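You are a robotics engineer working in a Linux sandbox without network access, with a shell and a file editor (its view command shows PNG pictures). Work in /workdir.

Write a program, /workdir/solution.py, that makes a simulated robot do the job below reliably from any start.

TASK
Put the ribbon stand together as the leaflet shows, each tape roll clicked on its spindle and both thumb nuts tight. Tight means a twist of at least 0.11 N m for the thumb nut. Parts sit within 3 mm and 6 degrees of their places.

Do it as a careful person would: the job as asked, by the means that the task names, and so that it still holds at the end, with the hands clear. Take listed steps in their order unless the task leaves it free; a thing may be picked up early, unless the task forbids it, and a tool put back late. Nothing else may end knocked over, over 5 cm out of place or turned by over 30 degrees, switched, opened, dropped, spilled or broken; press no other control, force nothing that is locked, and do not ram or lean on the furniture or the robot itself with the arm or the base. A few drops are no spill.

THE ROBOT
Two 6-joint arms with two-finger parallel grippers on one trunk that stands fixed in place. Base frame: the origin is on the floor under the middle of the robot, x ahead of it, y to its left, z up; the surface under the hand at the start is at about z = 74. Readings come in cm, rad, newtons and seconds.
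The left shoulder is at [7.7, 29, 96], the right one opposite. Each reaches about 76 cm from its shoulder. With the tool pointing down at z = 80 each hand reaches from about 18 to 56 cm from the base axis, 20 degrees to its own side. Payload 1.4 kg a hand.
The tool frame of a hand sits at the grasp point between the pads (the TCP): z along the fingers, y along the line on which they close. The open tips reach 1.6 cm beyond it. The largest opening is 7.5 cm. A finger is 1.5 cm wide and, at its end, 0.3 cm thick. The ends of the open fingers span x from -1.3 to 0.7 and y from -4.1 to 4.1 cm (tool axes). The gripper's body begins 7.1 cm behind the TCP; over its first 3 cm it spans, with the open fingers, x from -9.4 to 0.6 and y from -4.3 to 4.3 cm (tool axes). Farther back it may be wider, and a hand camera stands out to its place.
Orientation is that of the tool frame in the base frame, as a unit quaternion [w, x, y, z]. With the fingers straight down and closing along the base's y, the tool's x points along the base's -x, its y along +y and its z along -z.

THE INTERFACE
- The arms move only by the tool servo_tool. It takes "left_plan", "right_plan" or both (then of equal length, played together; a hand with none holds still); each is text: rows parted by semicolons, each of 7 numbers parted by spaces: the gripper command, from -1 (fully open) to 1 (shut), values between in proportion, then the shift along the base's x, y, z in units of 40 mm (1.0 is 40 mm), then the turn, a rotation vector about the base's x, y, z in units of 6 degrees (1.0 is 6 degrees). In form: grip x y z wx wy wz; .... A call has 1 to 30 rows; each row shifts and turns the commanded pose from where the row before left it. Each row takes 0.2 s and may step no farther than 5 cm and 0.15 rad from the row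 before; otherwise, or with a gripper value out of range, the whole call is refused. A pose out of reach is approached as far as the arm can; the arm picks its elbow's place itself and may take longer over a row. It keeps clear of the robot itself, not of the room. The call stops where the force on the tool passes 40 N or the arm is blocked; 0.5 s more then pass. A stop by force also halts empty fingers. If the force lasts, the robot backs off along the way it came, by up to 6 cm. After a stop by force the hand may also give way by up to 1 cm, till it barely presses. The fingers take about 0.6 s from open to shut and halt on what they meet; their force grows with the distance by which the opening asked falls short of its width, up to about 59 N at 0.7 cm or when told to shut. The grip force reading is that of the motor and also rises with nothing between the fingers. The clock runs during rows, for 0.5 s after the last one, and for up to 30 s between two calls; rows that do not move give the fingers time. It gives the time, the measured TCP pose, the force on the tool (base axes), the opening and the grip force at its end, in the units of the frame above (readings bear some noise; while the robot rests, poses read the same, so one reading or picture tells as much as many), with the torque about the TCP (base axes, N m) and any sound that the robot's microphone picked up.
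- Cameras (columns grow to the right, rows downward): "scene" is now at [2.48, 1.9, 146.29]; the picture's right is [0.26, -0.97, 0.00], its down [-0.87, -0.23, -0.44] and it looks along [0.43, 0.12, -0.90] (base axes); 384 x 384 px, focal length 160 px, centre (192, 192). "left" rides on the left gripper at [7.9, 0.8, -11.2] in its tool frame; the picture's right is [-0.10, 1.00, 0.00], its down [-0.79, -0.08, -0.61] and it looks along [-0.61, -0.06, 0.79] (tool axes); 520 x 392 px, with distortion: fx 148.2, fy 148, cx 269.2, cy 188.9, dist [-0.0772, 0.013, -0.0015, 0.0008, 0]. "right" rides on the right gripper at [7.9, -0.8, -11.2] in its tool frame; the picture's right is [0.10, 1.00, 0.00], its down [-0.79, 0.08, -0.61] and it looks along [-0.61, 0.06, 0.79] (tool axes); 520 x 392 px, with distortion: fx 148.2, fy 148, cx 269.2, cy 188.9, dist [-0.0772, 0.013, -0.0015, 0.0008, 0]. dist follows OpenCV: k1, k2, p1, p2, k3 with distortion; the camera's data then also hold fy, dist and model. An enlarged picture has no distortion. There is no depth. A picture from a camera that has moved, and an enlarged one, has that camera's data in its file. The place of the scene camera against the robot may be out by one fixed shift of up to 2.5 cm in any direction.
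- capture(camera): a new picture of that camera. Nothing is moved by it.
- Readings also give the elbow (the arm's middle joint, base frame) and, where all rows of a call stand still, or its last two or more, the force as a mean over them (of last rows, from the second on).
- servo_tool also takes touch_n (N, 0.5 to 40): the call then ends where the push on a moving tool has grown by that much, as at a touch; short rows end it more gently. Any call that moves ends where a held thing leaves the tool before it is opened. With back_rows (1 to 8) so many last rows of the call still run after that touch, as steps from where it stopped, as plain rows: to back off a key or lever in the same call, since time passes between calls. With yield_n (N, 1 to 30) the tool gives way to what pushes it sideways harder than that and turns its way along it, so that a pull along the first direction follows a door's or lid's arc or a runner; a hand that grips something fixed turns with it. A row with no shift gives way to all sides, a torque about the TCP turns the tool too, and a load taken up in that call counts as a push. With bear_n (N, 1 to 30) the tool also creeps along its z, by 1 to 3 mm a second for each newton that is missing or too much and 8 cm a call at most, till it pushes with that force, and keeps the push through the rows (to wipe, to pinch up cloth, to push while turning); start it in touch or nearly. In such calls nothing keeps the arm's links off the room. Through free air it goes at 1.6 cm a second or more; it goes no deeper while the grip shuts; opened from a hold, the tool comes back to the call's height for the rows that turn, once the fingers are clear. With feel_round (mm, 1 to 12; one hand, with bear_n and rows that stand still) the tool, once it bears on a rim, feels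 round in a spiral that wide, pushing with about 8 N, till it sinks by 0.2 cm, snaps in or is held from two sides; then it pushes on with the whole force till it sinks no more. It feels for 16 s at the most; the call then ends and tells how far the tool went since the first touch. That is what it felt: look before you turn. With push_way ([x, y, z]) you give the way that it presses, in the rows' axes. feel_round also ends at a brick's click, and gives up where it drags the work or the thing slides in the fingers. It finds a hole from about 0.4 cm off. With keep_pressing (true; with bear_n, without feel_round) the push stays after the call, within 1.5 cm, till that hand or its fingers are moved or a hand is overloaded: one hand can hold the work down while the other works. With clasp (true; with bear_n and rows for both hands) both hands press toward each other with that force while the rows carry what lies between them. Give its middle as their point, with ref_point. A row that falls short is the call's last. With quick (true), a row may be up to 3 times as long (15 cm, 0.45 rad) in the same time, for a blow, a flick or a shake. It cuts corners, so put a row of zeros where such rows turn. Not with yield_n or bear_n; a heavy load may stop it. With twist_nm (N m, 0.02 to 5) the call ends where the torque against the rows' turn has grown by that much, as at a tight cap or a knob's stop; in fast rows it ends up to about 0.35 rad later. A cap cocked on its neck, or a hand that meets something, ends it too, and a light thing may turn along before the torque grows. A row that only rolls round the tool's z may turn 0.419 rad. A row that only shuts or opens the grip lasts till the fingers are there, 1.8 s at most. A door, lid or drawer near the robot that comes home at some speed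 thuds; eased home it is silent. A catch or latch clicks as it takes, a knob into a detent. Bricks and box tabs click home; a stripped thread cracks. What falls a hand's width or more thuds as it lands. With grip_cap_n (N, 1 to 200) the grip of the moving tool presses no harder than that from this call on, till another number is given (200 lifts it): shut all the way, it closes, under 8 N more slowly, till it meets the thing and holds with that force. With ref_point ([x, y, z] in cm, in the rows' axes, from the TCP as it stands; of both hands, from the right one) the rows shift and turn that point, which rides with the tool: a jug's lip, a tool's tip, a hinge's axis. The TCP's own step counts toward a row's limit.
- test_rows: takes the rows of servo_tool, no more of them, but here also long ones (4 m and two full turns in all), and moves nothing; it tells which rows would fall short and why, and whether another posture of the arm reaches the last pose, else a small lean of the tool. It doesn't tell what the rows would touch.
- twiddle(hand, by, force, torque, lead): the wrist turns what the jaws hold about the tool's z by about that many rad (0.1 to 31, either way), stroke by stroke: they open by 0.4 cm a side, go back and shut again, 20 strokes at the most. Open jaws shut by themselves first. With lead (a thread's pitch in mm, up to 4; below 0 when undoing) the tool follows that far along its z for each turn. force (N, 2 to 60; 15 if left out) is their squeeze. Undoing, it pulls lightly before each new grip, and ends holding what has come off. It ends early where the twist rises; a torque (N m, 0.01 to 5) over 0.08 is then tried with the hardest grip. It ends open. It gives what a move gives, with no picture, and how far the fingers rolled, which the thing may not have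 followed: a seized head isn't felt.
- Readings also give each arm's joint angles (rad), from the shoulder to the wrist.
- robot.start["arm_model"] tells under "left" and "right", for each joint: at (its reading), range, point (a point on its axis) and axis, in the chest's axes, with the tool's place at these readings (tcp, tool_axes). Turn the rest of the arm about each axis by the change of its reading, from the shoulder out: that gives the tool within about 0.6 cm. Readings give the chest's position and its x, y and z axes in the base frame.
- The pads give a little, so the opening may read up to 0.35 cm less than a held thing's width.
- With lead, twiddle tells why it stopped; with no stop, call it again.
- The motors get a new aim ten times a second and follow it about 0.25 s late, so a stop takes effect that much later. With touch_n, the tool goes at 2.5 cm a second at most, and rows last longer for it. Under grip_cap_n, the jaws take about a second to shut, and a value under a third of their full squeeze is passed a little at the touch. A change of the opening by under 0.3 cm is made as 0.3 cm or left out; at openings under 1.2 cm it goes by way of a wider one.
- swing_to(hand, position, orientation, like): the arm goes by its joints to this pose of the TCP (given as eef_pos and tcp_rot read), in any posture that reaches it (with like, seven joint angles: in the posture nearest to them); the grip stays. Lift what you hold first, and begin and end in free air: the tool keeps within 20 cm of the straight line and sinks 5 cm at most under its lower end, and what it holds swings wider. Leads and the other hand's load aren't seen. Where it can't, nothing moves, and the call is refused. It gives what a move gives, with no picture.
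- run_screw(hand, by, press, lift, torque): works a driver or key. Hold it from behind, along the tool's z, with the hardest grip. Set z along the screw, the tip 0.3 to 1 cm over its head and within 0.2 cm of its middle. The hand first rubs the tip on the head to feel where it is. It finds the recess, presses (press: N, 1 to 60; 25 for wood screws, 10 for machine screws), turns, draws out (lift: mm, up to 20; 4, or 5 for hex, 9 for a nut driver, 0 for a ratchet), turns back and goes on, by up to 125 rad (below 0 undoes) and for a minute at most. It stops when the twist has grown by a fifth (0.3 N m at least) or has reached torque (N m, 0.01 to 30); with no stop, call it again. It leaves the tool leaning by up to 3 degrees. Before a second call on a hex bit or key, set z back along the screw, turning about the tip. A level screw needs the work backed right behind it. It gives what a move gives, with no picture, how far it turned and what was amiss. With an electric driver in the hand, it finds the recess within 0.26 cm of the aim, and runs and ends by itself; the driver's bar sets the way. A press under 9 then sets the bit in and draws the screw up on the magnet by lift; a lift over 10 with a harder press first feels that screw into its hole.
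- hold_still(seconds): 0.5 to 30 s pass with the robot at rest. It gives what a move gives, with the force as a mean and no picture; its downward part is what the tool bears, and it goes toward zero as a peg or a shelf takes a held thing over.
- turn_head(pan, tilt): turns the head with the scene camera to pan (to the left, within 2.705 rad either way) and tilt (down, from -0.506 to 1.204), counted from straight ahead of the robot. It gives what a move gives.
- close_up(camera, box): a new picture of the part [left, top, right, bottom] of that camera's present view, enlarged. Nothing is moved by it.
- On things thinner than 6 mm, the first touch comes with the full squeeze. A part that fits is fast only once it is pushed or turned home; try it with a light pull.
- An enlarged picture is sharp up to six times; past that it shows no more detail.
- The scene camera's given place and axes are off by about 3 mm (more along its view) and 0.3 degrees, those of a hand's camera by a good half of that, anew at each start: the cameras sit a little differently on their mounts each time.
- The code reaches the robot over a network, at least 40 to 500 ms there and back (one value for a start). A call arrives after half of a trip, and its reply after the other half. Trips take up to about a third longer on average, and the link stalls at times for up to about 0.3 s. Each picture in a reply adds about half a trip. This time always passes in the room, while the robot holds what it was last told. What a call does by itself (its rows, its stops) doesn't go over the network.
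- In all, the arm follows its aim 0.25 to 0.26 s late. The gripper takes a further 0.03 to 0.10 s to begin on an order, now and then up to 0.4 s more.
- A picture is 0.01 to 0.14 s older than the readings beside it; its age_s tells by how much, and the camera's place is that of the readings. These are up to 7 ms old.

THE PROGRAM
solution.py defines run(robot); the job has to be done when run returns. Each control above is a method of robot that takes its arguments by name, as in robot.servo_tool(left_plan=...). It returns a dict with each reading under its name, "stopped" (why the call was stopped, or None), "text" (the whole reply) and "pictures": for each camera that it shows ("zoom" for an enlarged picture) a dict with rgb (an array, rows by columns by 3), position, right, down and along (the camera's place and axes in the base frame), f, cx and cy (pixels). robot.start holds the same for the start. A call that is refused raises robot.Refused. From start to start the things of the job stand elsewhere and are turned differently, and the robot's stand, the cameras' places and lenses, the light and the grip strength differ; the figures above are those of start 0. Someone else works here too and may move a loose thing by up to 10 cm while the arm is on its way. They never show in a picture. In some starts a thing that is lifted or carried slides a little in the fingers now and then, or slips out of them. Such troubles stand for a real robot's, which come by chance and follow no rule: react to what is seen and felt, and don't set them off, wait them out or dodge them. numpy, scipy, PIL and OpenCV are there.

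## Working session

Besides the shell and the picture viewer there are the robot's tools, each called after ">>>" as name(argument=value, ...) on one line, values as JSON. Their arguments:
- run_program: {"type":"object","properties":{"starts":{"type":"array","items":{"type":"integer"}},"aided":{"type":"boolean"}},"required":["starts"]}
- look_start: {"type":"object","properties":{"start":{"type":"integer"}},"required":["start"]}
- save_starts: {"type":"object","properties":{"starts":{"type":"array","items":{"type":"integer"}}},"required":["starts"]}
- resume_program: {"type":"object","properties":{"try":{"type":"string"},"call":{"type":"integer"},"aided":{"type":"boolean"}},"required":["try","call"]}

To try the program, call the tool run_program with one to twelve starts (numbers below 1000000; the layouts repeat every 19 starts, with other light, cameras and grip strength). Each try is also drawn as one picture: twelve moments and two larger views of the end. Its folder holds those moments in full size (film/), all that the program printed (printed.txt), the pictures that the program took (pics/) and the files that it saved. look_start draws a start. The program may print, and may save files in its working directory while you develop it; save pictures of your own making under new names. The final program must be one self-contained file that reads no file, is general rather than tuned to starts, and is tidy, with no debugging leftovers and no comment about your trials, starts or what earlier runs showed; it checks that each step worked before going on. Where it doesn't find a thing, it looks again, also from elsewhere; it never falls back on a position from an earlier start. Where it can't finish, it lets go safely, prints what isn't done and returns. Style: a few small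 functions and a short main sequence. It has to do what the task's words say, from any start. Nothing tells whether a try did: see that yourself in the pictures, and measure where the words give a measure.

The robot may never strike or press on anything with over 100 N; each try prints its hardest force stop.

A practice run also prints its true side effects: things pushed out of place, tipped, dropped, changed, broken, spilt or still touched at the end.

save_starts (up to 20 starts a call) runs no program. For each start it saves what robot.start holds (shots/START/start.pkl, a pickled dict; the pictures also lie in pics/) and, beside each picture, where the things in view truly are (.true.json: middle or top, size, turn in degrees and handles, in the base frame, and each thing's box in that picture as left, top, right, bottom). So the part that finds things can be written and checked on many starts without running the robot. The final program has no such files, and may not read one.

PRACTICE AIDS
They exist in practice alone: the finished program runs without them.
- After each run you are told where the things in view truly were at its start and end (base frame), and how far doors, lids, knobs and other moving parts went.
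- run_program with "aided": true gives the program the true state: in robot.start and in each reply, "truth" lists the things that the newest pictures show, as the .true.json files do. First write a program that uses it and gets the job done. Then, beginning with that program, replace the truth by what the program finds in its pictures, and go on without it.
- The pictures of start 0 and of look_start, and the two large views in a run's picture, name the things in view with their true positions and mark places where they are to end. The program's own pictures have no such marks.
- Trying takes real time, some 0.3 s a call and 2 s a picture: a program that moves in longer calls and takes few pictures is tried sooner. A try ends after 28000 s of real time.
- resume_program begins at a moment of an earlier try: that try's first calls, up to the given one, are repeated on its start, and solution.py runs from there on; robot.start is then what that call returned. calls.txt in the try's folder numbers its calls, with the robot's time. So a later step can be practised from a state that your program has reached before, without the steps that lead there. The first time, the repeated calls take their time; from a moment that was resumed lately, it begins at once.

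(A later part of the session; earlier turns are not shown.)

```bash
cd /workdir && cat dev/src/5_plan.py dev/src/6_cell.py
```

```text
# ---------------------------------------------------------------- choosing grips and ways

Handling = namedtuple("Handling", "width grips turns rests")
Place = namedtuple("Place", "host pose entry leeway")
PITCHES = (0, 10, 20, 30, 38, 45, 50, 54, -12, -24)
ROUND, ONE_WAY = turn(Z, np.arange(0, 360, 15)), np.eye(4)[None]
HOVER, PARKING = 4.0, shift(22, -50, 100) @ pointing_down()


def grips(points, yaws=(0,), pitches=PITCHES):
    """Poses of the tool in a part's frame that have the middle of the pads at these points."""
    return np.array([shift(*point) @ turn(Z, yaw) @ pointing_down(pitch) @ shift(-0.1, 0, -1.0)
                     for point in points for yaw in yaws for pitch in pitches])


def flat_grips(points, half_thickness):
    """Grips across the edges of a plate that lies on either face."""
    return np.vstack([shift(x, 0, z) @ turn(X, face) @ grips([(0, 0, 0.65 - half_thickness)], (0, 180), (0, 10, 20, 30, -12))
                      for x, z in points for face in (90, -90)])


HANDLING = {
    "base": Handling(1.0, grips([(POSTS[0], ROW, 4.6)], (90, -90), PITCHES[:5]), ONE_WAY, [np.eye(4)]),
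    "tray": Handling(0.0, None, ONE_WAY, [np.eye(4)]),
    "cheek": Handling(1.0, grips([(0.3, 0, 2.5)], (0, 180)), ONE_WAY, [shift(z=1.2)]),
    "bar": Handling(0.6, grips([(-1.8, 0, 2.4), (1.8, 0, 2.4)]), ROUND[::12], [np.eye(4)]),
    "flat cheek": Handling(4.3, flat_grips([(-5.6, 2.15)], 0.5), ONE_WAY, []),
    "flat bar": Handling(3.0, flat_grips([(-1.8, 1.5), (1.8, 1.5)], 0.3), ONE_WAY, []),
    "roll": Handling(5.8, grips([(0, 0, 1.15)]), ROUND, [np.eye(4)]),
    "reel": Handling(5.8, grips([(0, 0, 0.95)], pitches=(30, 45, 50, 65, 78, 90, 102, 115, 130, -60, -70, -80, -90, -102, -115, -135)), ROUND,
                     [shift(z=2.9) @ turn(Y, 90) @ shift(z=-0.95)]),
    "spool": Handling(5.7, grips([(0, 0, 1.3)]), ROUND, [np.eye(4)]),
    "ring": Handling(4.0, grips([(0, 0, 0.75)]), ROUND, [np.eye(4)]),
    "nut": Handling(2.9, grips([(0, 0, 1.05)], pitches=(*PITCHES, -50, -135)), ROUND, [np.eye(4), shift(z=1.5) @ turn(Y, 90) @ shift(z=-1)]),
}


def opening_for(width):
    return min(width + 1.8, WIDE_OPEN)


def hand_balls(arm, opening):
    """Balls that cover the camera, its line of sight, the gripper's body and the fingers: middles in the tool frame, radii."""
    balls = [(8.1, arm.eye[Y, 3], -11.4, 1.8), (4, 0, -12.5, 1.2), (6.3, 0, -8.3, 0.3), (5, 0, -6, 0.1), (-4.4, 0, -13, 3.3)]
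    balls += [(x, y, -8.6, 2.2) for x in (-7.6, -4.4, -1.2) for y in (-2.7, 0, 2.7)]
    for share in (0, 0.05, 0.11, 0.18, 0.26, 0.36, 0.48, 0.62, 0.8, 1):
        z, radius = 1.4 - 8 * share, 0.2 + share
        balls += [(x, side * (opening / 2 + radius), z, radius) for side in (-1, 1)
                  for x in (0.7 - radius, 1.06 * z - 2.2 + 1.4 * radius)]
    return np.array(balls)


def hand_points(arm, tool, opening):
    """Points all over the hand at this pose."""
    balls, sides = np.delete(hand_balls(arm, opening), (2, 3), 0), np.vstack([np.eye(3), -np.eye(3)])
    return moved(tool, (balls[:, None, :3] + balls[:, None, 3:] * sides).reshape(-1, 3))


def room(arm, joints, balls, obstacles, floor=TABLE):
    """How far the hand and the wrist stay from the obstacles, the floor and the guard zone round the robot's plate."""
    wrist = moved(arm.forward(joints, 4, shift(z=7.4)), np.array([(0, 0, 0), (-6.5, 0, 0), (0, 0, -7.4)]))
    points = np.concatenate([moved(arm.forward(joints), balls[:, :3]), wrist], -2)
    distances = np.minimum(obstacles.query(points, distance_upper_bound=7)[0], points[..., Z] - floor)
    as_read = moved(arm.forward(joints - arm.offsets), balls[4:, :3])
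    guard = norm((as_read[..., ::2] - PLATE_POINTS[-1, ::2]).clip(0), axis=-1) - balls[4:, 3] - 0.8
    return np.minimum((distances - np.r_[balls[:, 3], 4.0, 4.5, 4.5]).min(-1), guard.min(-1))


def reach(arm, tools):
    """From 0 for poses of the tool at or beyond a joint's limit to 1 for those well within all, with the elbow well bent."""
    joints = arm.inverse(tools)
    within = np.clip((np.minimum(joints - LIMITS[0], LIMITS[1] - joints).min(-1) - 2) / 14, 0, 1)
    return np.sqrt(within) * np.clip((joints[..., ELBOW] - 27) / 28, 0, 1)


def rate(arm, part, tools, lift, obstacles=None):
    """From 0 to 1, how well the arm can hold the part with the tool at these poses, and lift it from there."""
    ratings = np.where(tools[..., Z, Z] < -0.57, (1 - 1.5 * (1 + tools[..., Z, Z])) * (1 - abs(tools[..., Z, Y])), 0)
    for height in (0, lift):
        ratings[ratings > 0] *= np.sqrt(reach(arm, shift(z=height) @ tools[ratings > 0]))
    if obstacles:
        joints = arm.inverse(shift(z=0.4) @ tools[ratings > 0])
        ratings[ratings > 0] *= np.sqrt(np.clip(room(arm, joints, hand_balls(arm, opening_for(HANDLING[part.kind].width)), obstacles) - 0.25, 0, 1.2) / 1.2)
    return ratings


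def rate_grips(cell, part, poses, lift, obstacles=None, usable=True):
    """The rating for each pose of the part, each arm and each usable grip, at the best of the part's like turns."""
    _, all_grips, turns, _ = HANDLING[part.kind]
    ratings = np.zeros((len(poses), 2, len(all_grips)))
    for k, (arm, some) in enumerate(zip(cell.arms, np.broadcast_to(usable, ratings.shape[1:]))):
        tools = poses[:, None, None] @ turns[:, None] @ all_grips[some]
        ratings[:, k, some] = rate(arm, part, tools, lift, obstacles).max(1) * (arm.load is None)
    return ratings


def best_turn(cell, arm, part, pose, grip, lift):
    """Of the poses that are the same as this one for the part, the one that suits this grip best."""
    poses = pose @ HANDLING[part.kind].turns
    for height in (0, 0.5, 1.0):
        ratings = rate(arm, part, shift(z=height) @ poses @ grip, lift, cell.obstacles(part))
        if ratings.max() > 0:
            return poses[np.argmax(cell.varied(ratings))]
    raise Failed(f"the {arm.side} hand can't get there with the {part.name}")


def best_grip(cell, part, poses):
    """The arm and the grip that serve best at all these poses of the part."""
    ratings = cell.varied(rate_grips(cell, part, shift(z=cell.variety) @ np.array(poses), 2, cell.obstacles(part)).prod(0))
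    if ratings.max() == 0:
        raise Failed(f"no hand can get at the {part.name}")
    arm, grip = np.unravel_index(ratings.argmax(), ratings.shape)
    return cell.arms[arm], HANDLING[part.kind].grips[grip]


def spots(cell, part, rests, count, keep_out=False):
    """Some poses in which the part could rest on the table, clear of all else."""
    free = cell.table & ~grown(cell.footprints(part) | keep_out, 1.5) & (GRID[..., X] > 24) & (abs(GRID[..., Y] - 5) < 45)
    poses = shift(*cell.random.choice(GRID[free], 8 * count)[:, :2].T, TABLE) @ \
        turn(Z, cell.random.uniform(0, 360, 8 * count)) @ cell.random.choice(rests, 8 * count)
    inside = free[tuple(np.moveaxis(cells(moved(poses, thinned(part.cloud(), 1.5))), -1, 0))].all(1)
    return poses[inside][:count]


def route(cell, part, goal, entry, keep_out=None):
    """Chooses an arm and a grip, and a spot for a change of grip if no one grip serves from here to the goal."""
    obstacles, spot = cell.obstacles(part), None
    here = cell.varied(rate_grips(cell, part, shift(z=cell.variety) @ part.pose[None], 3, obstacles)[0])
    there = rate_grips(cell, part, goal[None], entry + 1, obstacles)[0]
    ratings = here * there
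    if ratings.max() < 0.12 or keep_out is not None:
        poses = spots(cell, part, HANDLING[part.kind].rests, 400, False if keep_out is None else keep_out)
        first = here * rate_grips(cell, part, poses, 3, obstacles, here > 0.5 * here.max())
        order = np.argsort(-first.max((1, 2)))[:150]
        poses, first = poses[order], first[order]
        second = (there * rate_grips(cell, part, poses, 3, obstacles, there > 0.5 * there.max())).max((1, 2))
        worth = first.max((1, 2)) * (second + 0.001)
        if len(poses) and (keep_out is not None or 0.7 * worth.max() > ratings.max()):
            spot, ratings = poses[worth.argmax()], first[worth.argmax()]
    if ratings.max() == 0:
        raise Failed(f"no hand can get at the {part.name}")
    arm, grip = np.unravel_index(ratings.argmax(), ratings.shape)
    cell.note = here.max(), there.max(), ratings.max(), None if spot is None else second[worth.argmax()]  #DEV
    return cell.arms[arm], HANDLING[part.kind].grips[grip], spot


def travel(cell, arm, goal):
    """Takes the tool to the goal: up as far as needed, across, and down."""
    for other in cell.arms:
        if other is not arm and not other.load:
            park(cell, other)
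    cross(cell, arm, goal)


def parked(arm):
    return norm(between(arm.pose(), arm.mirror @ PARKING @ arm.mirror)[:3]) < 5


def park(cell, arm):
    if not parked(arm):
        cross(cell, arm, arm.mirror @ PARKING @ arm.mirror)


def cross(cell, arm, goal):
    balls, obstacles, ways = hand_balls(arm, opening_for(arm.width) if arm.load else arm.opening), cell.obstacles(arm.load), []
    if arm.load:
        balls = np.vstack([balls, [(*point, 0.3) for point in moved(arm.hold, thinned(arm.load.cloud(), 1.2))]])
    for level in np.arange(TABLE + 6, TABLE + 30, 1.5):
        ends = [arm.inverse(shift(z=max(level - pose[Z, 3], 0)) @ pose) for pose in (arm.pose(), goal)]
        ways.append((min(room(arm, np.linspace(*ends, 40), balls, obstacles, TABLE + 1.5).min(), 1.6) - 0.02 * level, ends))
    for joints in (*max(ways, key=lambda way: way[0])[1], arm.inverse(goal)):
        if abs(joints - arm.joints()).max() > 1.5:
            arm.glide(joints)


# ---------------------------------------------------------------- what the robot knows of the table

PLATE_POINTS = np.mgrid[4:16.1:1.0, -60:60:0.7, 79.3:85.4:1.0].reshape(3, -1).T
ANY_HEADING = shift(z=TABLE) @ turn(Z, np.arange(0, 360, 8))


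class Cell:
    """The arms, the parts of the job, and the room that they have."""

    def __init__(self, robot):
        self.link, self.random, self.variety = Link(robot), np.random.default_rng(0), 0.0
        self.arms = [Arm(self.link, side) for side in ("left", "right")]
        self.head_error, self.fixed, self.table = np.eye(4), PLATE_POINTS, None
        self.base, self.tray = Part("base", "base", "blue"), Part("tray", "tray", "wood")
        self.cheeks = self.in_tray("cheek", "yellow", [shift(x, 8.25, TRAY_TOP) @ turn(Z, 90) for x in (-5.3, -1.1, 3.1)])
        self.bar, = self.in_tray("bar", "black", [shift(-0.1, -1.25, 1.0)])
        self.spindles = self.in_tray("spindle", "white", [shift(x, -6.05, TRAY_TOP) for x in (-4.15, 3.35)])
        self.rings = self.in_tray("ring", "black", [shift(x, -12.05, 2.6) for x in (-4.15, 3.35)])
        self.rolls = [Part(f"{colour} roll", "roll", colour) for colour in ("red", "green")]
        self.spools = [Part(f"{name} spool", "spool", name.replace("gold", "yellow")) for name in ("pink", "gold", "purple", "teal")]
        self.nuts = [Part(f"nut {number}", "nut", "red") for number in (1, 2)]

    def in_tray(self, kind, colour, poses):
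        parts = [Part(f"{kind} {number + 1}", kind, colour) for number in range(len(poses))]
        for part, pose in zip(parts, poses):
            part.pose = pose
            part.ride_on(self.tray)
        return parts

    def on_table(self):
        """The parts that ride on no other."""
        parts = [self.base, self.tray, *self.rolls, *self.spools, *self.nuts, *self.cheeks, self.bar, *self.rings]
        return [part for part in parts if not part.host]

    def known(self):
        return [part for top in self.on_table() if top.found for part in (top, *top.riders)]

    def clouds(self, but):
        return [moved(part.pose, CLOUDS[part.kind]) for part in self.known() if part is not but]

    def obstacles(self, but):
        """All that is in a hand's way, but for one part. A hand that holds out a part for the other one is among it."""
        givers = [hand_points(arm, arm.pose(), arm.width) for arm in self.arms if arm.load and arm.load.found]
        return cKDTree(np.vstack([self.fixed, *self.clouds(but), *givers]))

    def footprints(self, but):
        return np.any([covered(cloud) for cloud in self.clouds(but)], 0)

    def varied(self, ratings):
        """The ratings, jumbled after a failure so that the next try goes another way."""
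        return ratings * self.random.uniform(1 - self.variety, 1, ratings.shape)

    def survey(self):
        for arm in self.arms:
            park(self, arm)
        whole = self.link.call("capture", camera="scene")["pictures"]["scene"]
        tiles = [self.link.zoom("scene", camera_pose(whole), (x, y, TABLE), 19) for x in (30, 60) for y in (-20, 8, 36)]
        return Survey([View(picture, self.head_error @ camera_pose(picture)) for picture in (whole, *tiles)])


def vantages(cell, arm, point):
    """Poses of the tool from which the hand's camera has this point in full view."""
    low, high = (25, point[Y] - 30, 89, -70, -10), (58, point[Y] + 30, 96, 70, 35)
    x, y, z, yaw, pitch = cell.random.uniform(low, high, (5000, 5)).T
    tools = shift(x, y, z) @ turn(Z, yaw + (-30 if arm.side == "left" else 30)) @ pointing_down(pitch)
    across, down, ahead, _ = (inv(tools @ arm.eye) @ np.r_[point, 1]).T
    tools = tools[(abs(across) < 0.55 * ahead) & (abs(down / ahead + 0.45) < 0.25) & (ahead < 36) & (reach(arm, tools) > 0.6)]
    return tools[room(arm, arm.inverse(tools), hand_balls(arm, WIDE_OPEN), cell.obstacles(None)) > 2.9]


def viewpoints(cell, arm, count):
    """Unlike postures from which to look at the base."""
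    tools = vantages(cell, arm, cell.base.pose[:3, 3])
    joints, chosen = arm.inverse(tools) * (2, 1, 1, 1, 1, 0.4), [0]
    for _ in range(count):
        chosen.append(norm(joints[:, None] - joints[chosen], axis=2).min(1).argmax())
    return [tools[k] for k in sorted(chosen[1:], key=lambda k: joints[k, 5])]


def adjust(cell, sightings):
    """Finds the base's pose and the arms' joint offsets and camera mounts that best explain the sightings of the base."""
    start = cell.base.pose

    def misses(values):
        cell.base.pose = start @ shift(*values[:2]) @ turn(Z, values[2])
        for arm, own in zip(cell.arms, values[3:].reshape(2, 12)):
            arm.offsets, arm.mount = own[:6], screw(own[6:])
        errors = [between(cell.base.pose, arm.correction(joints) @ camera @ arm.mount @ seen) for arm, joints, camera, seen in sightings]
        return np.r_[np.ravel(np.divide(errors, np.repeat((0.12, 0.3), 3))), values / np.r_[2, 2, 2, np.tile([1.5] * 6 + [0.18] * 6, 2)]]

    return misses(least_squares(misses, np.zeros(27), loss="soft_l1").x)[:-27].reshape(-1, 6)


def calibrate(cell):
    """Measures the errors of both arms and of the head's camera by looking at the base."""
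    cell.link.call("turn_head", pan=0.05, tilt=1.1)
    survey, base, sightings = cell.survey(), cell.base, []
    pose = survey.find(base, ANY_HEADING, slack=1.2)
    if pose is None:
        raise Failed("the base was not found")
    from_head, _ = fit(survey.views[1:], base, pose, doubt(pose, (survey.views[0].pose, (1.5, 1.5, 1.5, 0, 0, 0)), on_table(base, pose, 0, 1)))
    base.pose, base.found = pose, True
    survey.claim(base)
    cell.fixed = np.vstack([PLATE_POINTS, survey.strangers()])
    for arm in cell.arms:
        for number, tool in enumerate(viewpoints(cell, arm, 5)):
            travel(cell, arm, tool)
            view, wide = arm.look(base.pose[:3, 3], 17), 1.0 if number < 2 else 0.5
            spread = doubt(base.pose, (view.pose, wide * np.repeat((1.5, 3.0), 3)))
            measured, share = fit([view], base, base.pose, spread)
            if share > 0.5:
                sightings.append((arm, arm.read_joints(), inv(arm.correction(arm.read_joints())) @ view.pose @ inv(arm.mount),
                                  inv(view.pose) @ measured))
                errors = adjust(cell, sightings)
        if sum(sighting[0] is arm for sighting in sightings) < 3 or np.median(abs(errors)) > 1.5:
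            raise Failed(f"the {arm.side} hand's views of the base don't agree")
    cell.head_error = base.pose @ inv(from_head) @ cell.head_error
    cell.note = errors  #DEV


def take_stock(cell):
    """Checks where all the parts on the table are, and looks for those that are not where they were."""
    survey, first = cell.survey(), cell.table is None
    for part in cell.on_table():
        pose, share = survey.check(part, part.pose) if part.found else (None, 0)
        part.found = share > 0.55
        if part.found:
            part.move_to(pose)
            survey.claim(part)
    for part in cell.on_table():
        if not part.found and (first or part in (cell.base, cell.tray)):
            search(survey, part)
    if first:
        cell.table, cell.fixed = survey.table_top(), np.vstack([PLATE_POINTS, survey.strangers()])
    for part in cell.on_table():
        if not part.found:
            hunt(cell, survey, part)


def search(survey, part):
    """Looks in the head's pictures for a part that stands upright on the table."""
    pose = survey.find(part, ANY_HEADING[:1 if len(HANDLING[part.kind].turns) > 1 else None])
    if pose is not None:
        part.move_to(pose)
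        part.found = True
        survey.claim(part)


def hunt(cell, survey, part):
    """Looks from close by at each patch of the part's colour, then all over the table, for the part in any attitude."""
    def nearest(points, to):
        return sorted(points, key=lambda point: norm((point - to)[:2]))

    last, table = part.middle(part.pose), grown(cell.table, 3)
    points = nearest([GRID[patch].mean(0) for patch in survey.patches(part, cell.known())[0] if table[patch].any()], last)[:4]
    points += nearest([(x, y, TABLE) for x in (22, 45) for y in (-20, 5, 30)] + [np.r_[last[:2], TABLE]] * (last[Z] > TABLE), last)
    for point in map(np.array, points):
        choices = [(arm, tool) for arm in cell.arms for tool in vantages(cell, arm, point)]
        if not choices:
            continue
        arm, tool = min(choices, key=lambda choice: norm(((choice[1] @ choice[0].eye)[:3, 3] - point) * (2, 2, 1)))
        travel(cell, arm, tool)
        wide = arm.look(point, 30)
        seen = [GRID[patch].mean(0) for patch in Survey([wide]).patches(part, cell.known())[0] if table[patch].any()]
        for spot in nearest(seen, point)[:2]:
            close = Survey([wide, arm.look(spot, part.size() + 2.5)])
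            patches, explained = close.patches(part, cell.known())
            others = [solid for other in cell.on_table() if other.found for solid in other.solids(other.pose)]
            for patch in [patch for patch in patches if norm(GRID[patch].mean(0) - spot) < 3]:
                quality, pose = close.recognise(part, patch, explained, others)
                recognised(close, part, pose, quality, others)  #DEV
                if quality > 1.3:
                    part.move_to(pose)
                    part.found = True
                    return
```

```bash
cd /workdir && cat dev/src/7_skills.py dev/src/8_main.py
```

```text
# ---------------------------------------------------------------- picking and placing

HAND_DOUBT = np.repeat((0.35, 0.5), 3)


def look_at(arm, part, pose, margin=2.0):
    return arm.look(part.middle(pose), max(part.size() + margin, 5.5))


def locate(views, part, pose, slack, others=()):
    """Measures a standing part in the hand's pictures."""
    for wider in (1, 3):
        spread = doubt(pose, (views[0].pose, HAND_DOUBT * slack), on_table(part, pose, 0.5 * wider * slack, 2 * wider * slack))
        measured, share = fit(views, part, pose, spread, others)
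        if share > 0.45:
            return measured
    part.lose()
    raise Failed(f"the {part.name} is not where it was")


def locate_with_host(views, part, pose, slack, others=()):
    """Measures a part by the whole that it rides on, and notes where that whole now stands."""
    whole = part.host or part
    measured = locate(views, whole, pose @ inv(part.pose) @ whole.pose, slack, others)
    whole.move_to(levelled(whole.pose, measured))
    return measured @ inv(whole.pose) @ part.pose


def sight(arm, part, pose, slack):
    """Measures a part by its own edges alone."""
    around = [(prism, pose @ inv(part.pose) @ place) for prism, place in part.host.solids(part.host.pose)
              if not np.allclose(place, part.pose)] if part.host else []
    return locate([look_at(arm, part, pose)], part, pose, slack, around)


def check_hold(arm):
    if not arm.holds():
        raise Failed(f"the {arm.load.name} slipped out")


def pick(cell, arm, part, grip):
    tool, arm.width = best_turn(cell, arm, part, part.pose, grip, 3) @ grip, HANDLING[part.kind].width
    grip, arm.opening = inv(part.pose) @ tool, opening_for(arm.width)
    aslant = -tool[:2, Y] * tool[Z, Y] / (1 - tool[Z, Y] ** 2)  # the way down keeps the part between the fingers
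    travel(cell, arm, shift(*(HOVER + 1) * np.r_[aslant, 1]) @ tool)
    views = [look_at(arm, part, part.pose, margin) for margin in ((2, 10) if part.host else (2,))]
    seen = locate_with_host(views, part, part.pose, 1)
    arm.lower(shift(*1.5 * np.r_[aslant, 1]) @ seen @ grip, 1.5, tolerance=0.5)
    seen = sight(arm, part, seen, 0.5)
    for height in (1.0, 0.5) if norm(aslant) > 0.2 else ():
        arm.lower(shift(*height * np.r_[aslant, 1]) @ seen @ grip, 0.5, tolerance=0.25)
    if arm.lower(seen @ grip, 0.9, tolerance=0.25) > 0.5:
        raise Failed(f"the fingers don't get down to the {part.name}")
    hold = inv(arm.pose()) @ seen
    if abs(arm.grip(0) + 0.15 - arm.width) > 0.4:
        part.lose()
        raise Failed(f"the {part.name} is not between the fingers")
    arm.load, arm.hold = part, hold
    part.lose()


def measure_hold(arm, view, slack):
    """Measures how the held part sits between the fingers, where it may have slid down. Tells whether it was seen."""
    check_hold(arm)
    pose, pads, fits = arm.pose() @ arm.hold, arm.pose() @ shift(z=1), [(0.45, None)]
    for slid in np.arange(0, max(moved(pose, arm.load.cloud())[:, Z].max() - pads[Z, 3] + 0.4, 0.1), 0.6):
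        spreads = (0.4, 0.2, 0.4, 1.5, 8, 1.5) if slid else slack * np.array([0.25, 0.25, 0.25, 1.2, 3, 1.2])
        measured, share = fit([view], arm.load, shift(z=-slid) @ pose, doubt(shift(z=-slid) @ pose, (pads, spreads)))
        fits.append((share - 0.08 * (slid > 0), measured))
        if fits[-1][0] > 0.8:
            break
    measured = max(fits, key=lambda entry: entry[0])[1]
    if measured is not None:
        arm.hold = inv(arm.pose()) @ measured
    return measured is not None


def let_go(arm, pose, host=None):
    part, arm.load = arm.load, None
    arm.relax()
    arm.grip(opening_for(arm.width) - 0.4)
    part.move_to(pose)
    part.ride_on(host)
    part.found = True
    arm.rise(HOVER)


def put_down(cell, arm, spot):
    part = arm.load
    spot = best_turn(cell, arm, part, spot, inv(arm.hold), 3)
    arm.rise(3)
    travel(cell, arm, shift(z=3.5) @ spot @ inv(arm.hold))
    seen = measure_hold(arm, look_at(arm, part, arm.pose() @ arm.hold), 1)
    arm.lower(shift(z=0.4) @ spot @ inv(arm.hold), 1.2)
    left = arm.lower(shift(z=-0.8) @ spot @ inv(arm.hold), 0.5, push=0.7)
    check_hold(arm)
    if seen and left > 2:
        raise Failed(f"something is in the way of the {part.name}")
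    let_go(arm, spot)


def aim(arm, host, seat, host_pose, slack):
    """Measures the host and the held part in the same pictures. Gives the host's pose."""
    part = arm.load
    views = [look_at(arm, part, (arm.pose() @ arm.hold + host_pose @ seat) / 2, 1.5)]
    if slack == 1:
        views.append(arm.look(part.middle(host_pose @ seat), 14))
    if not measure_hold(arm, views[0], slack):
        raise Failed(f"the {part.name} can't be seen in the hand")
    return locate_with_host(views, host, host_pose, slack, part.solids(arm.pose() @ arm.hold))


def sink(arm, tool, place):
    """Lowers the held part until the tool has this pose, and feels round where it catches. Tells whether it got there."""
    arm.lower(shift(z=place.entry - 0.1) @ tool, 0.35, tolerance=0.1, push=0.8)
    for radius in (0.7, 1.1, None):
        left = arm.lower(shift(z=-0.8) @ tool, 0.8, push=1.2) - 0.8
        check_hold(arm)
        if left < (place.leeway if radius != 0.7 else min(place.leeway, place.entry - 0.5)):
            return left > -0.5
        if radius:
            arm.wiggle(radius)
    return False


def insert(cell, arm, place):
    """Lowers the held part into its place. If it catches, aims anew, nearer or farther along the camera's line of sight."""
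    host, entry = place.host, place.entry
    seat = inv(host.pose) @ best_turn(cell, arm, arm.load, host.pose @ place.pose, inv(arm.hold), entry + 1)
    arm.rise(3)
    travel(cell, arm, shift(z=entry + 2.5) @ host.pose @ seat @ inv(arm.hold))
    for farther in (0, 0.3, -0.3, 0.5, -0.5):
        seen = aim(arm, host, seat, host.pose, 1)
        arm.lower(shift(z=entry + 0.6) @ seen @ seat @ inv(arm.hold), 0.6)
        tool = aim(arm, host, seat, seen, 0.4) @ seat @ inv(arm.hold)
        ahead = arm.camera()[:2, Z]
        if sink(arm, shift(*farther * ahead / norm(ahead)) @ tool, place):
            return seat
        arm.relax()
        arm.glide(arm.inverse(shift(z=entry + 2.5) @ tool), 0.3)
    raise Failed(f"the {arm.load.name} does not go in")


def offset(arm, part):
    """How far a part is from its place on its host, as the hand's camera sees it."""
    host, views = part.host, [arm.look(part.middle(part.pose), radius) for radius in (max(part.size() + 1, 5.5), 14)]
    part.ride_on(None)
    spread = doubt(host.pose, (views[0].pose, HAND_DOUBT), on_table(host, host.pose, 0.3, 1))
    seen, _ = fit(views, host, host.pose, spread, part.solids(part.pose))
    pose = seen @ inv(host.pose) @ part.pose
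    measured, share = fit(views[:1], part, pose, doubt(pose, (pose, np.repeat((0.25, 3), 3))), host.solids(seen))
    part.ride_on(host)
    return norm(part.middle(measured) - part.middle(pose)) if share > 0.35 else np.inf


def hold_out(cell, giver):
    """Holds a plate upright in the air, where the other hand can take it by its faces."""
    part, taker = giver.load, 1 - cell.arms.index(giver)
    x, y, z, yaw, lean = cell.random.uniform((30, -15, 88, 0, -15), (50, 15, 102, 360, 15), (3000, 5)).T
    poses = shift(x, y, z) @ turn(Z, yaw) @ turn(X, lean)
    tools, balls = poses @ inv(giver.hold), hand_balls(cell.arms[taker], opening_for(HANDLING[part.kind].width))
    ratings = np.sqrt(reach(giver, tools) * reach(giver, tools @ shift(z=-8)))
    ratings *= room(giver, giver.inverse(tools), hand_balls(giver, WIDE_OPEN), cell.obstacles(part)) > 3
    apart = cKDTree(hand_points(giver, inv(giver.hold), giver.width)).query(moved(HANDLING[part.kind].grips, balls[:, :3]))[0]
    usable = (apart - balls[:, 3]).min(1) > 0.8
    ratings[ratings > 0] *= rate_grips(cell, part, poses[ratings > 0], HOVER + 1, None, usable)[:, taker].max(1)
    if ratings.max() == 0:
        raise Failed(f"the {part.name} can't be handed over")
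    giver.rise(3)
    travel(cell, giver, shift(*tools[ratings.argmax()][:2, 3], 96) @ turn(Z, -30 if giver.side == "left" else 30) @ pointing_down())
    giver.glide(giver.inverse(tools[ratings.argmax()]))
    if not measure_hold(giver, look_at(giver, part, giver.pose() @ giver.hold), 2):
        raise Failed(f"the {part.name} can't be seen in the hand")
    part.pose, part.found = giver.pose() @ giver.hold, True


def raise_up(cell, part):
    """Takes a plate that has fallen flat by its edges and holds it out. Gives the arm."""
    kind, part.kind = part.kind, "flat " + part.kind
    try:
        giver, grip = best_grip(cell, part, [part.pose])
        pick(cell, giver, part, grip)
    finally:
        part.kind = kind
    hold_out(cell, giver)
    return giver


def withdraw(cell, giver):
    giver.load = None
    giver.grip(opening_for(giver.width))
    giver.glide(giver.inverse(giver.pose() @ shift(z=-8)), 0.4)
    park(cell, giver)


def bring(cell, part, place):
    """Takes the part to its place, by way of the table if the grip has to be changed. Gives the arm, which still holds it."""
    for _ in range(4):
        if not (part.host or part).found or not (place.host.host or place.host).found:
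            raise Failed(f"the {part.name} or its place was not found")
        giver = raise_up(cell, part) if part.kind in ("cheek", "bar") and part.pose[Z, Z] < 0.72 else None
        arm, grip, spot = route(cell, part, place.host.pose @ place.pose, place.entry)
        pick(cell, arm, part, grip)
        if giver:
            withdraw(cell, giver)
        if spot is None:
            return arm, insert(cell, arm, place)
        put_down(cell, arm, spot)
    raise Failed(f"there is no way for the {part.name} to its place")


def fit_in(cell, part, place):
    arm, seat = bring(cell, part, place)
    let_go(arm, place.host.pose @ seat, place.host)
    if offset(arm, part) > 0.8:
        part.lose()
        raise Failed(f"the {part.name} is not in its place")


def click_on(cell, roll, spindle):
    """Presses a tape roll on a spindle in the tray. From then on the two are one part, a reel."""
    snaps = cell.link.snaps
    arm, seat = bring(cell, roll, Place(spindle, shift(z=0.25), 2.05, 1.0))
    if cell.link.snaps == snaps and arm.pose()[Z, Z] > -0.96:  # a leaning hand would shove the tray away
        let_go(arm, spindle.pose @ seat, cell.tray)
        arm, grip = best_grip(cell, roll, [roll.pose])
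        pick(cell, arm, roll, grip)
    start = arm.pose()
    while cell.link.snaps == snaps and arm.lead()[Z] > -10 and norm(between(start, arm.pose())[:2]) < 1.2:
        if arm.nudge((0, 0, -0.7 - cell.variety, 0, 0, 0))["stopped"]:
            break
    log("pressed", arm.lead(), arm.reading("force"))  #DEV
    let_go(arm, spindle.pose @ seat, cell.tray)
    if cell.link.snaps == snaps:
        raise Failed(f"the {roll.name} did not click")
    roll.kind = "reel"
    spindle.ride_on(None)


# ---------------------------------------------------------------- the thumb nuts

SWEEP = 95
NUT_GRIP = HANDLING["nut"].grips[0]


def stroke_poses(arm, posts):
    """Poses of the tool from the start to the end of a clockwise stroke on a nut at each of these posts."""
    shoulder = (arm.mirror @ np.r_[LINKS[0][0], 1])[:2]
    outward = np.degrees(np.arctan2(*(posts[..., :2, 3] - shoulder).T[::-1]))
    return shift(*posts[..., :3, 3].T)[..., None, :, :] @ turn(Z, outward[..., None] + np.linspace(SWEEP, -SWEEP, 5)) @ NUT_GRIP


def stroke_ratings(cell, nuts):
    return np.array([reach(arm, shift(z=1) @ stroke_poses(arm, nuts)).min(-1) for arm in cell.arms])


def roll_tool(arm, angle, rows, **options):
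    return arm.play([np.r_[0, 0, 0, arm.read_pose()[:3, Z] * angle / rows]] * rows, **options)


def tighten(cell, nut):
    """Runs the nut down stroke by stroke, and ends with a slow turn until the twist rises."""
    arm = cell.arms[stroke_ratings(cell, nut.pose).argmax()]
    arm.opening, seen, snug = 4.4, nut.pose, False
    travel(cell, arm, shift(z=HOVER) @ stroke_poses(arm, seen)[0])
    seen = locate_with_host([look_at(arm, nut, seen, margin) for margin in (2, 10)], nut, seen, 1)
    arm.lower(stroke_poses(arm, seen)[0], 1.2, tolerance=0.3)
    for stroke in range(20):
        seen = sight(arm, nut, seen, 0.5) if stroke % 4 == 0 else seen
        start = stroke_poses(arm, seen)[0]
        arm.settle(start, 0.15)
        if abs(arm.grip(0) - 2.85) > 0.4:
            raise Failed(f"the {nut.name} is not between the fingers")
        if stroke == 0:
            arm.nudge((0, 0, -0.5, 0, 0, 0))
        reply = roll_tool(arm, 68, 24, twist_nm=0.3) if snug else roll_tool(arm, 2 * SWEEP, 9, twist_nm=0.1)
        arm.grip(4.4)
        if snug and reply["stopped"]:
            return arm.rise(HOVER)
        snug = bool(reply["stopped"])
        seen = shift(z=0 if snug else -0.05) @ seen
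        roll_tool(arm, between(start, arm.pose())[5] % -360, 9)
    raise Failed(f"the {nut.name} does not get tight")


# ---------------------------------------------------------------- the base

def outline(part, pose):
    return covered(moved(pose, CLOUDS[part.kind]))


def base_ratings(cell, poses, places):
    """For each pose of the base: how well the nuts can be turned there, and how many parts would need a second grip."""
    nuts = np.min([stroke_ratings(cell, poses @ places[nut].pose).max(0) for nut in cell.nuts], 0)
    regrips = np.zeros(len(poses))
    for part in (*cell.cheeks, cell.bar):
        direct = rate_grips(cell, part, part.pose[None], 3) * rate_grips(cell, part, poses[nuts > 0] @ places[part].pose, 3)
        regrips[nuts > 0] += 1.5 * (1 - direct.max((1, 2))) ** 3
    return nuts, regrips


def base_site(cell, places):
    """The pose for the base that lets the arms do the job with the least carrying, and the cells that it sweeps on its way."""
    base = cell.base
    x, y, yaw = np.mgrid[30:52:1.0, -12:26:1.5, -90:91:10].reshape(3, -1)
    poses = np.r_[base.pose[None], shift(x, y, TABLE) @ turn(Z, heading(base.pose) + yaw)]
    free = cell.table & ~grown(outline(cell.tray, cell.tray.pose), 2.0) & (GRID[..., X] > 24) | outline(base, base.pose)
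    poses = poses[free[tuple(np.moveaxis(cells(moved(poses, thinned(CLOUDS["base"], 2))), -1, 0))].all(1)]
    nuts, costs = base_ratings(cell, poses, places)
    steps = np.array([between(base.pose, pose) for pose in poses])
    carried = (rate_grips(cell, base, base.pose[None], 2) * rate_grips(cell, base, poses, 2)).max((1, 2))
    costs += np.where(nuts > 0.3, 2 * (1 - nuts), 100) + np.where(carried > 0.1, 1 - carried, 100) * steps.any(1) + \
        1.0 * (norm(steps, axis=1) > 0.01) + 0.03 * norm(steps[:, :2], axis=1) + 0.015 * abs(steps[:, 5])
    sites, post = [], shift(POSTS[0], ROW)
    for k in np.argsort(costs)[:300]:
        way = [shift(*(base.pose @ post + share * (poses[k] - base.pose) @ post)[:3, 3]) @
               turn(Z, heading(base.pose) + share * steps[k, 5]) @ inv(post) for share in np.linspace(0, 1, 5)]
        swept = np.any([outline(base, pose) for pose in way], 0)
        near = grown(swept, 1.2 if k else 0)
        blockers = [part for part in cell.on_table()[2:] if near[tuple(cells(moved(part.pose, CLOUDS[part.kind])).T)].any()]
        sites.append((costs[k] + len(blockers) + 100 * (swept & ~grown(free, 1.2)).any(), poses[k], swept, blockers))
    cell.note = min(site[0] for site in sites)  #DEV
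    return min(sites, key=lambda site: site[0])[1:]


def carry_base(cell, site):
    """Lifts the base by its middle post, just clear of the table, and sets it down at the site."""
    arm, grip = best_grip(cell, cell.base, [cell.base.pose, site])
    pick(cell, arm, cell.base, grip)
    tools = [arm.pose(), shift(z=(arm.pose() @ arm.hold - site)[Z, 3]) @ site @ inv(arm.hold)]
    whole = between(*tools)
    count = int(max(norm(whole[:2]) / 2.5, abs(whole[5]) / 7)) + 1
    for share in np.r_[0, 0, 0, np.linspace(0, 1, count + 1), 1]:
        arm.nudge(between(arm.pose(), shift(z=1.6) @ stepped(tools[0], share * whole)))
        check_hold(arm)
    for _ in range(20):
        if arm.lead()[Z] < 0.3:
            break
        arm.nudge(np.r_[0.4 * between(arm.pose(), tools[1])[:2] - 0.15 * arm.lead()[:2], -0.7, -0.15 * arm.lead()[3:]])
    log("base down", arm.lead(), arm.reading("force"), between(arm.pose(), tools[1]))  #DEV
    let_go(arm, site)


def site_base(cell, places):
    """Brings the base within reach of the arms, if it isn't."""
    for moves in range(12):
        site, swept, blockers = base_site(cell, places)
        if np.allclose(site, cell.base.pose):
            return
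        for part in blockers:
            arm, grip, spot = route(cell, part, (site if places[part].host is cell.base else places[part].host.pose) @ places[part].pose,
                                    places[part].entry, grown(swept, 1.5))
            pick(cell, arm, part, grip)
            put_down(cell, arm, spot)
        carry_base(cell, site)
        take_stock(cell)
        if base_ratings(cell, cell.base.pose[None], places)[0] > 0.3:
            return
    raise Failed("the base can't be brought within reach")


# ---------------------------------------------------------------- the job

def leaflet(cell):
    """Each part's place on the base, in the leaflet's order, and the heights above it at which it enters and may be let go."""
    places = {cheek: (shift(x, ROW, PLATE) @ turn(Z, 90), 1.2, 0.5) for cheek, x in zip(cell.cheeks, SLOTS)}
    places[cell.bar] = shift(SLOTS[1], ROW - 5.6, PLATE + 2.25), 2.05, 0.5
    for roll, x in zip(cell.rolls, SLOTS):
        places[roll] = shift(x + 1.8, ROW + 1.3, PLATE + 3.95) @ turn(Y, 90) @ shift(z=-0.9), 3.6, 0.6
    for pair, z in ((cell.spools[:2], PLATE), (cell.rings, PLATE + 2.2), (cell.spools[2:], PLATE + 3.0)):
        places.update({part: (shift(x, ROW, z), POST_TOP - z, 1.0) for part, x in zip(pair, POSTS)})
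    places.update({nut: (shift(x, ROW, POST_TOP - 0.35), 0.35, 0.25) for nut, x in zip(cell.nuts, POSTS)})
    return {part: Place(cell.base, *place) for part, place in places.items()}


def install(cell, part, place):
    if part.kind == "roll":
        click_on(cell, part, cell.spindles[cell.rolls.index(part)])
    if part.host is not cell.base:
        fit_in(cell, part, place)
    if part.kind == "nut":
        tighten(cell, part)


def set_aside(cell, arm):
    """Puts down what the hand holds: in its usual way if it can, else as it hangs in the fingers."""
    part, hanging = arm.load, pointing_down() @ arm.hold
    hanging = shift(*-part.middle(hanging)[:2], -moved(hanging, part.cloud())[:, Z].min()) @ hanging
    for rests in (HANDLING[part.kind].rests, [hanging]):
        poses = spots(cell, part, rests, 200)
        tools = shift(z=0.5) @ poses[:, None] @ HANDLING[part.kind].turns @ inv(arm.hold)
        ratings = cell.varied(rate(arm, part, tools, 3, cell.obstacles(None)).max(1))
        if ratings.any():
            return put_down(cell, arm, poses[ratings.argmax()])
    raise Failed(f"there is no room for the {part.name}")


def free_hands(cell):
    for arm in cell.arms:
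        if arm.load and arm.holds():
            arm.load.lose()
        elif arm.load:
            arm.load.pose, arm.load.found, arm.load = arm.pose() @ arm.hold, False, None
        if not arm.load and not parked(arm):
            arm.grip(max(arm.opening, arm.reading("grip_width") + 1.4))
            arm.rise(HOVER)
    for arm in cell.arms:
        if arm.load:
            set_aside(cell, arm)


def recover(cell):
    """Frees the hands after a failure and finds out where everything is."""
    free_hands(cell)
    if cell.table is not None:
        take_stock(cell)


def persist(cell, step, *arguments):
    """Does a step, and tries it again in other ways if it fails."""
    for attempt in range(8):
        try:
            cell.variety = min(0.35 * attempt, 0.9)
            if attempt:
                recover(cell)
            return step(cell, *arguments)
        except Failed as failure:
            reason = failure
            log("FAILED", failure)  #DEV
    raise reason


def run(robot):
    cell = Cell(robot)
    places = leaflet(cell)
    left = list(places)
    try:
        persist(cell, calibrate)
        persist(cell, take_stock)
        persist(cell, site_base, places)
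        while left:
            persist(cell, install, left[0], places[left[0]])
            left.pop(0)
    except Failed as failure:
        print(f"Stopped: {failure}. Not done: {', '.join(part.name for part in left)}.")
    for arm in cell.arms:
        park(cell, arm)
```

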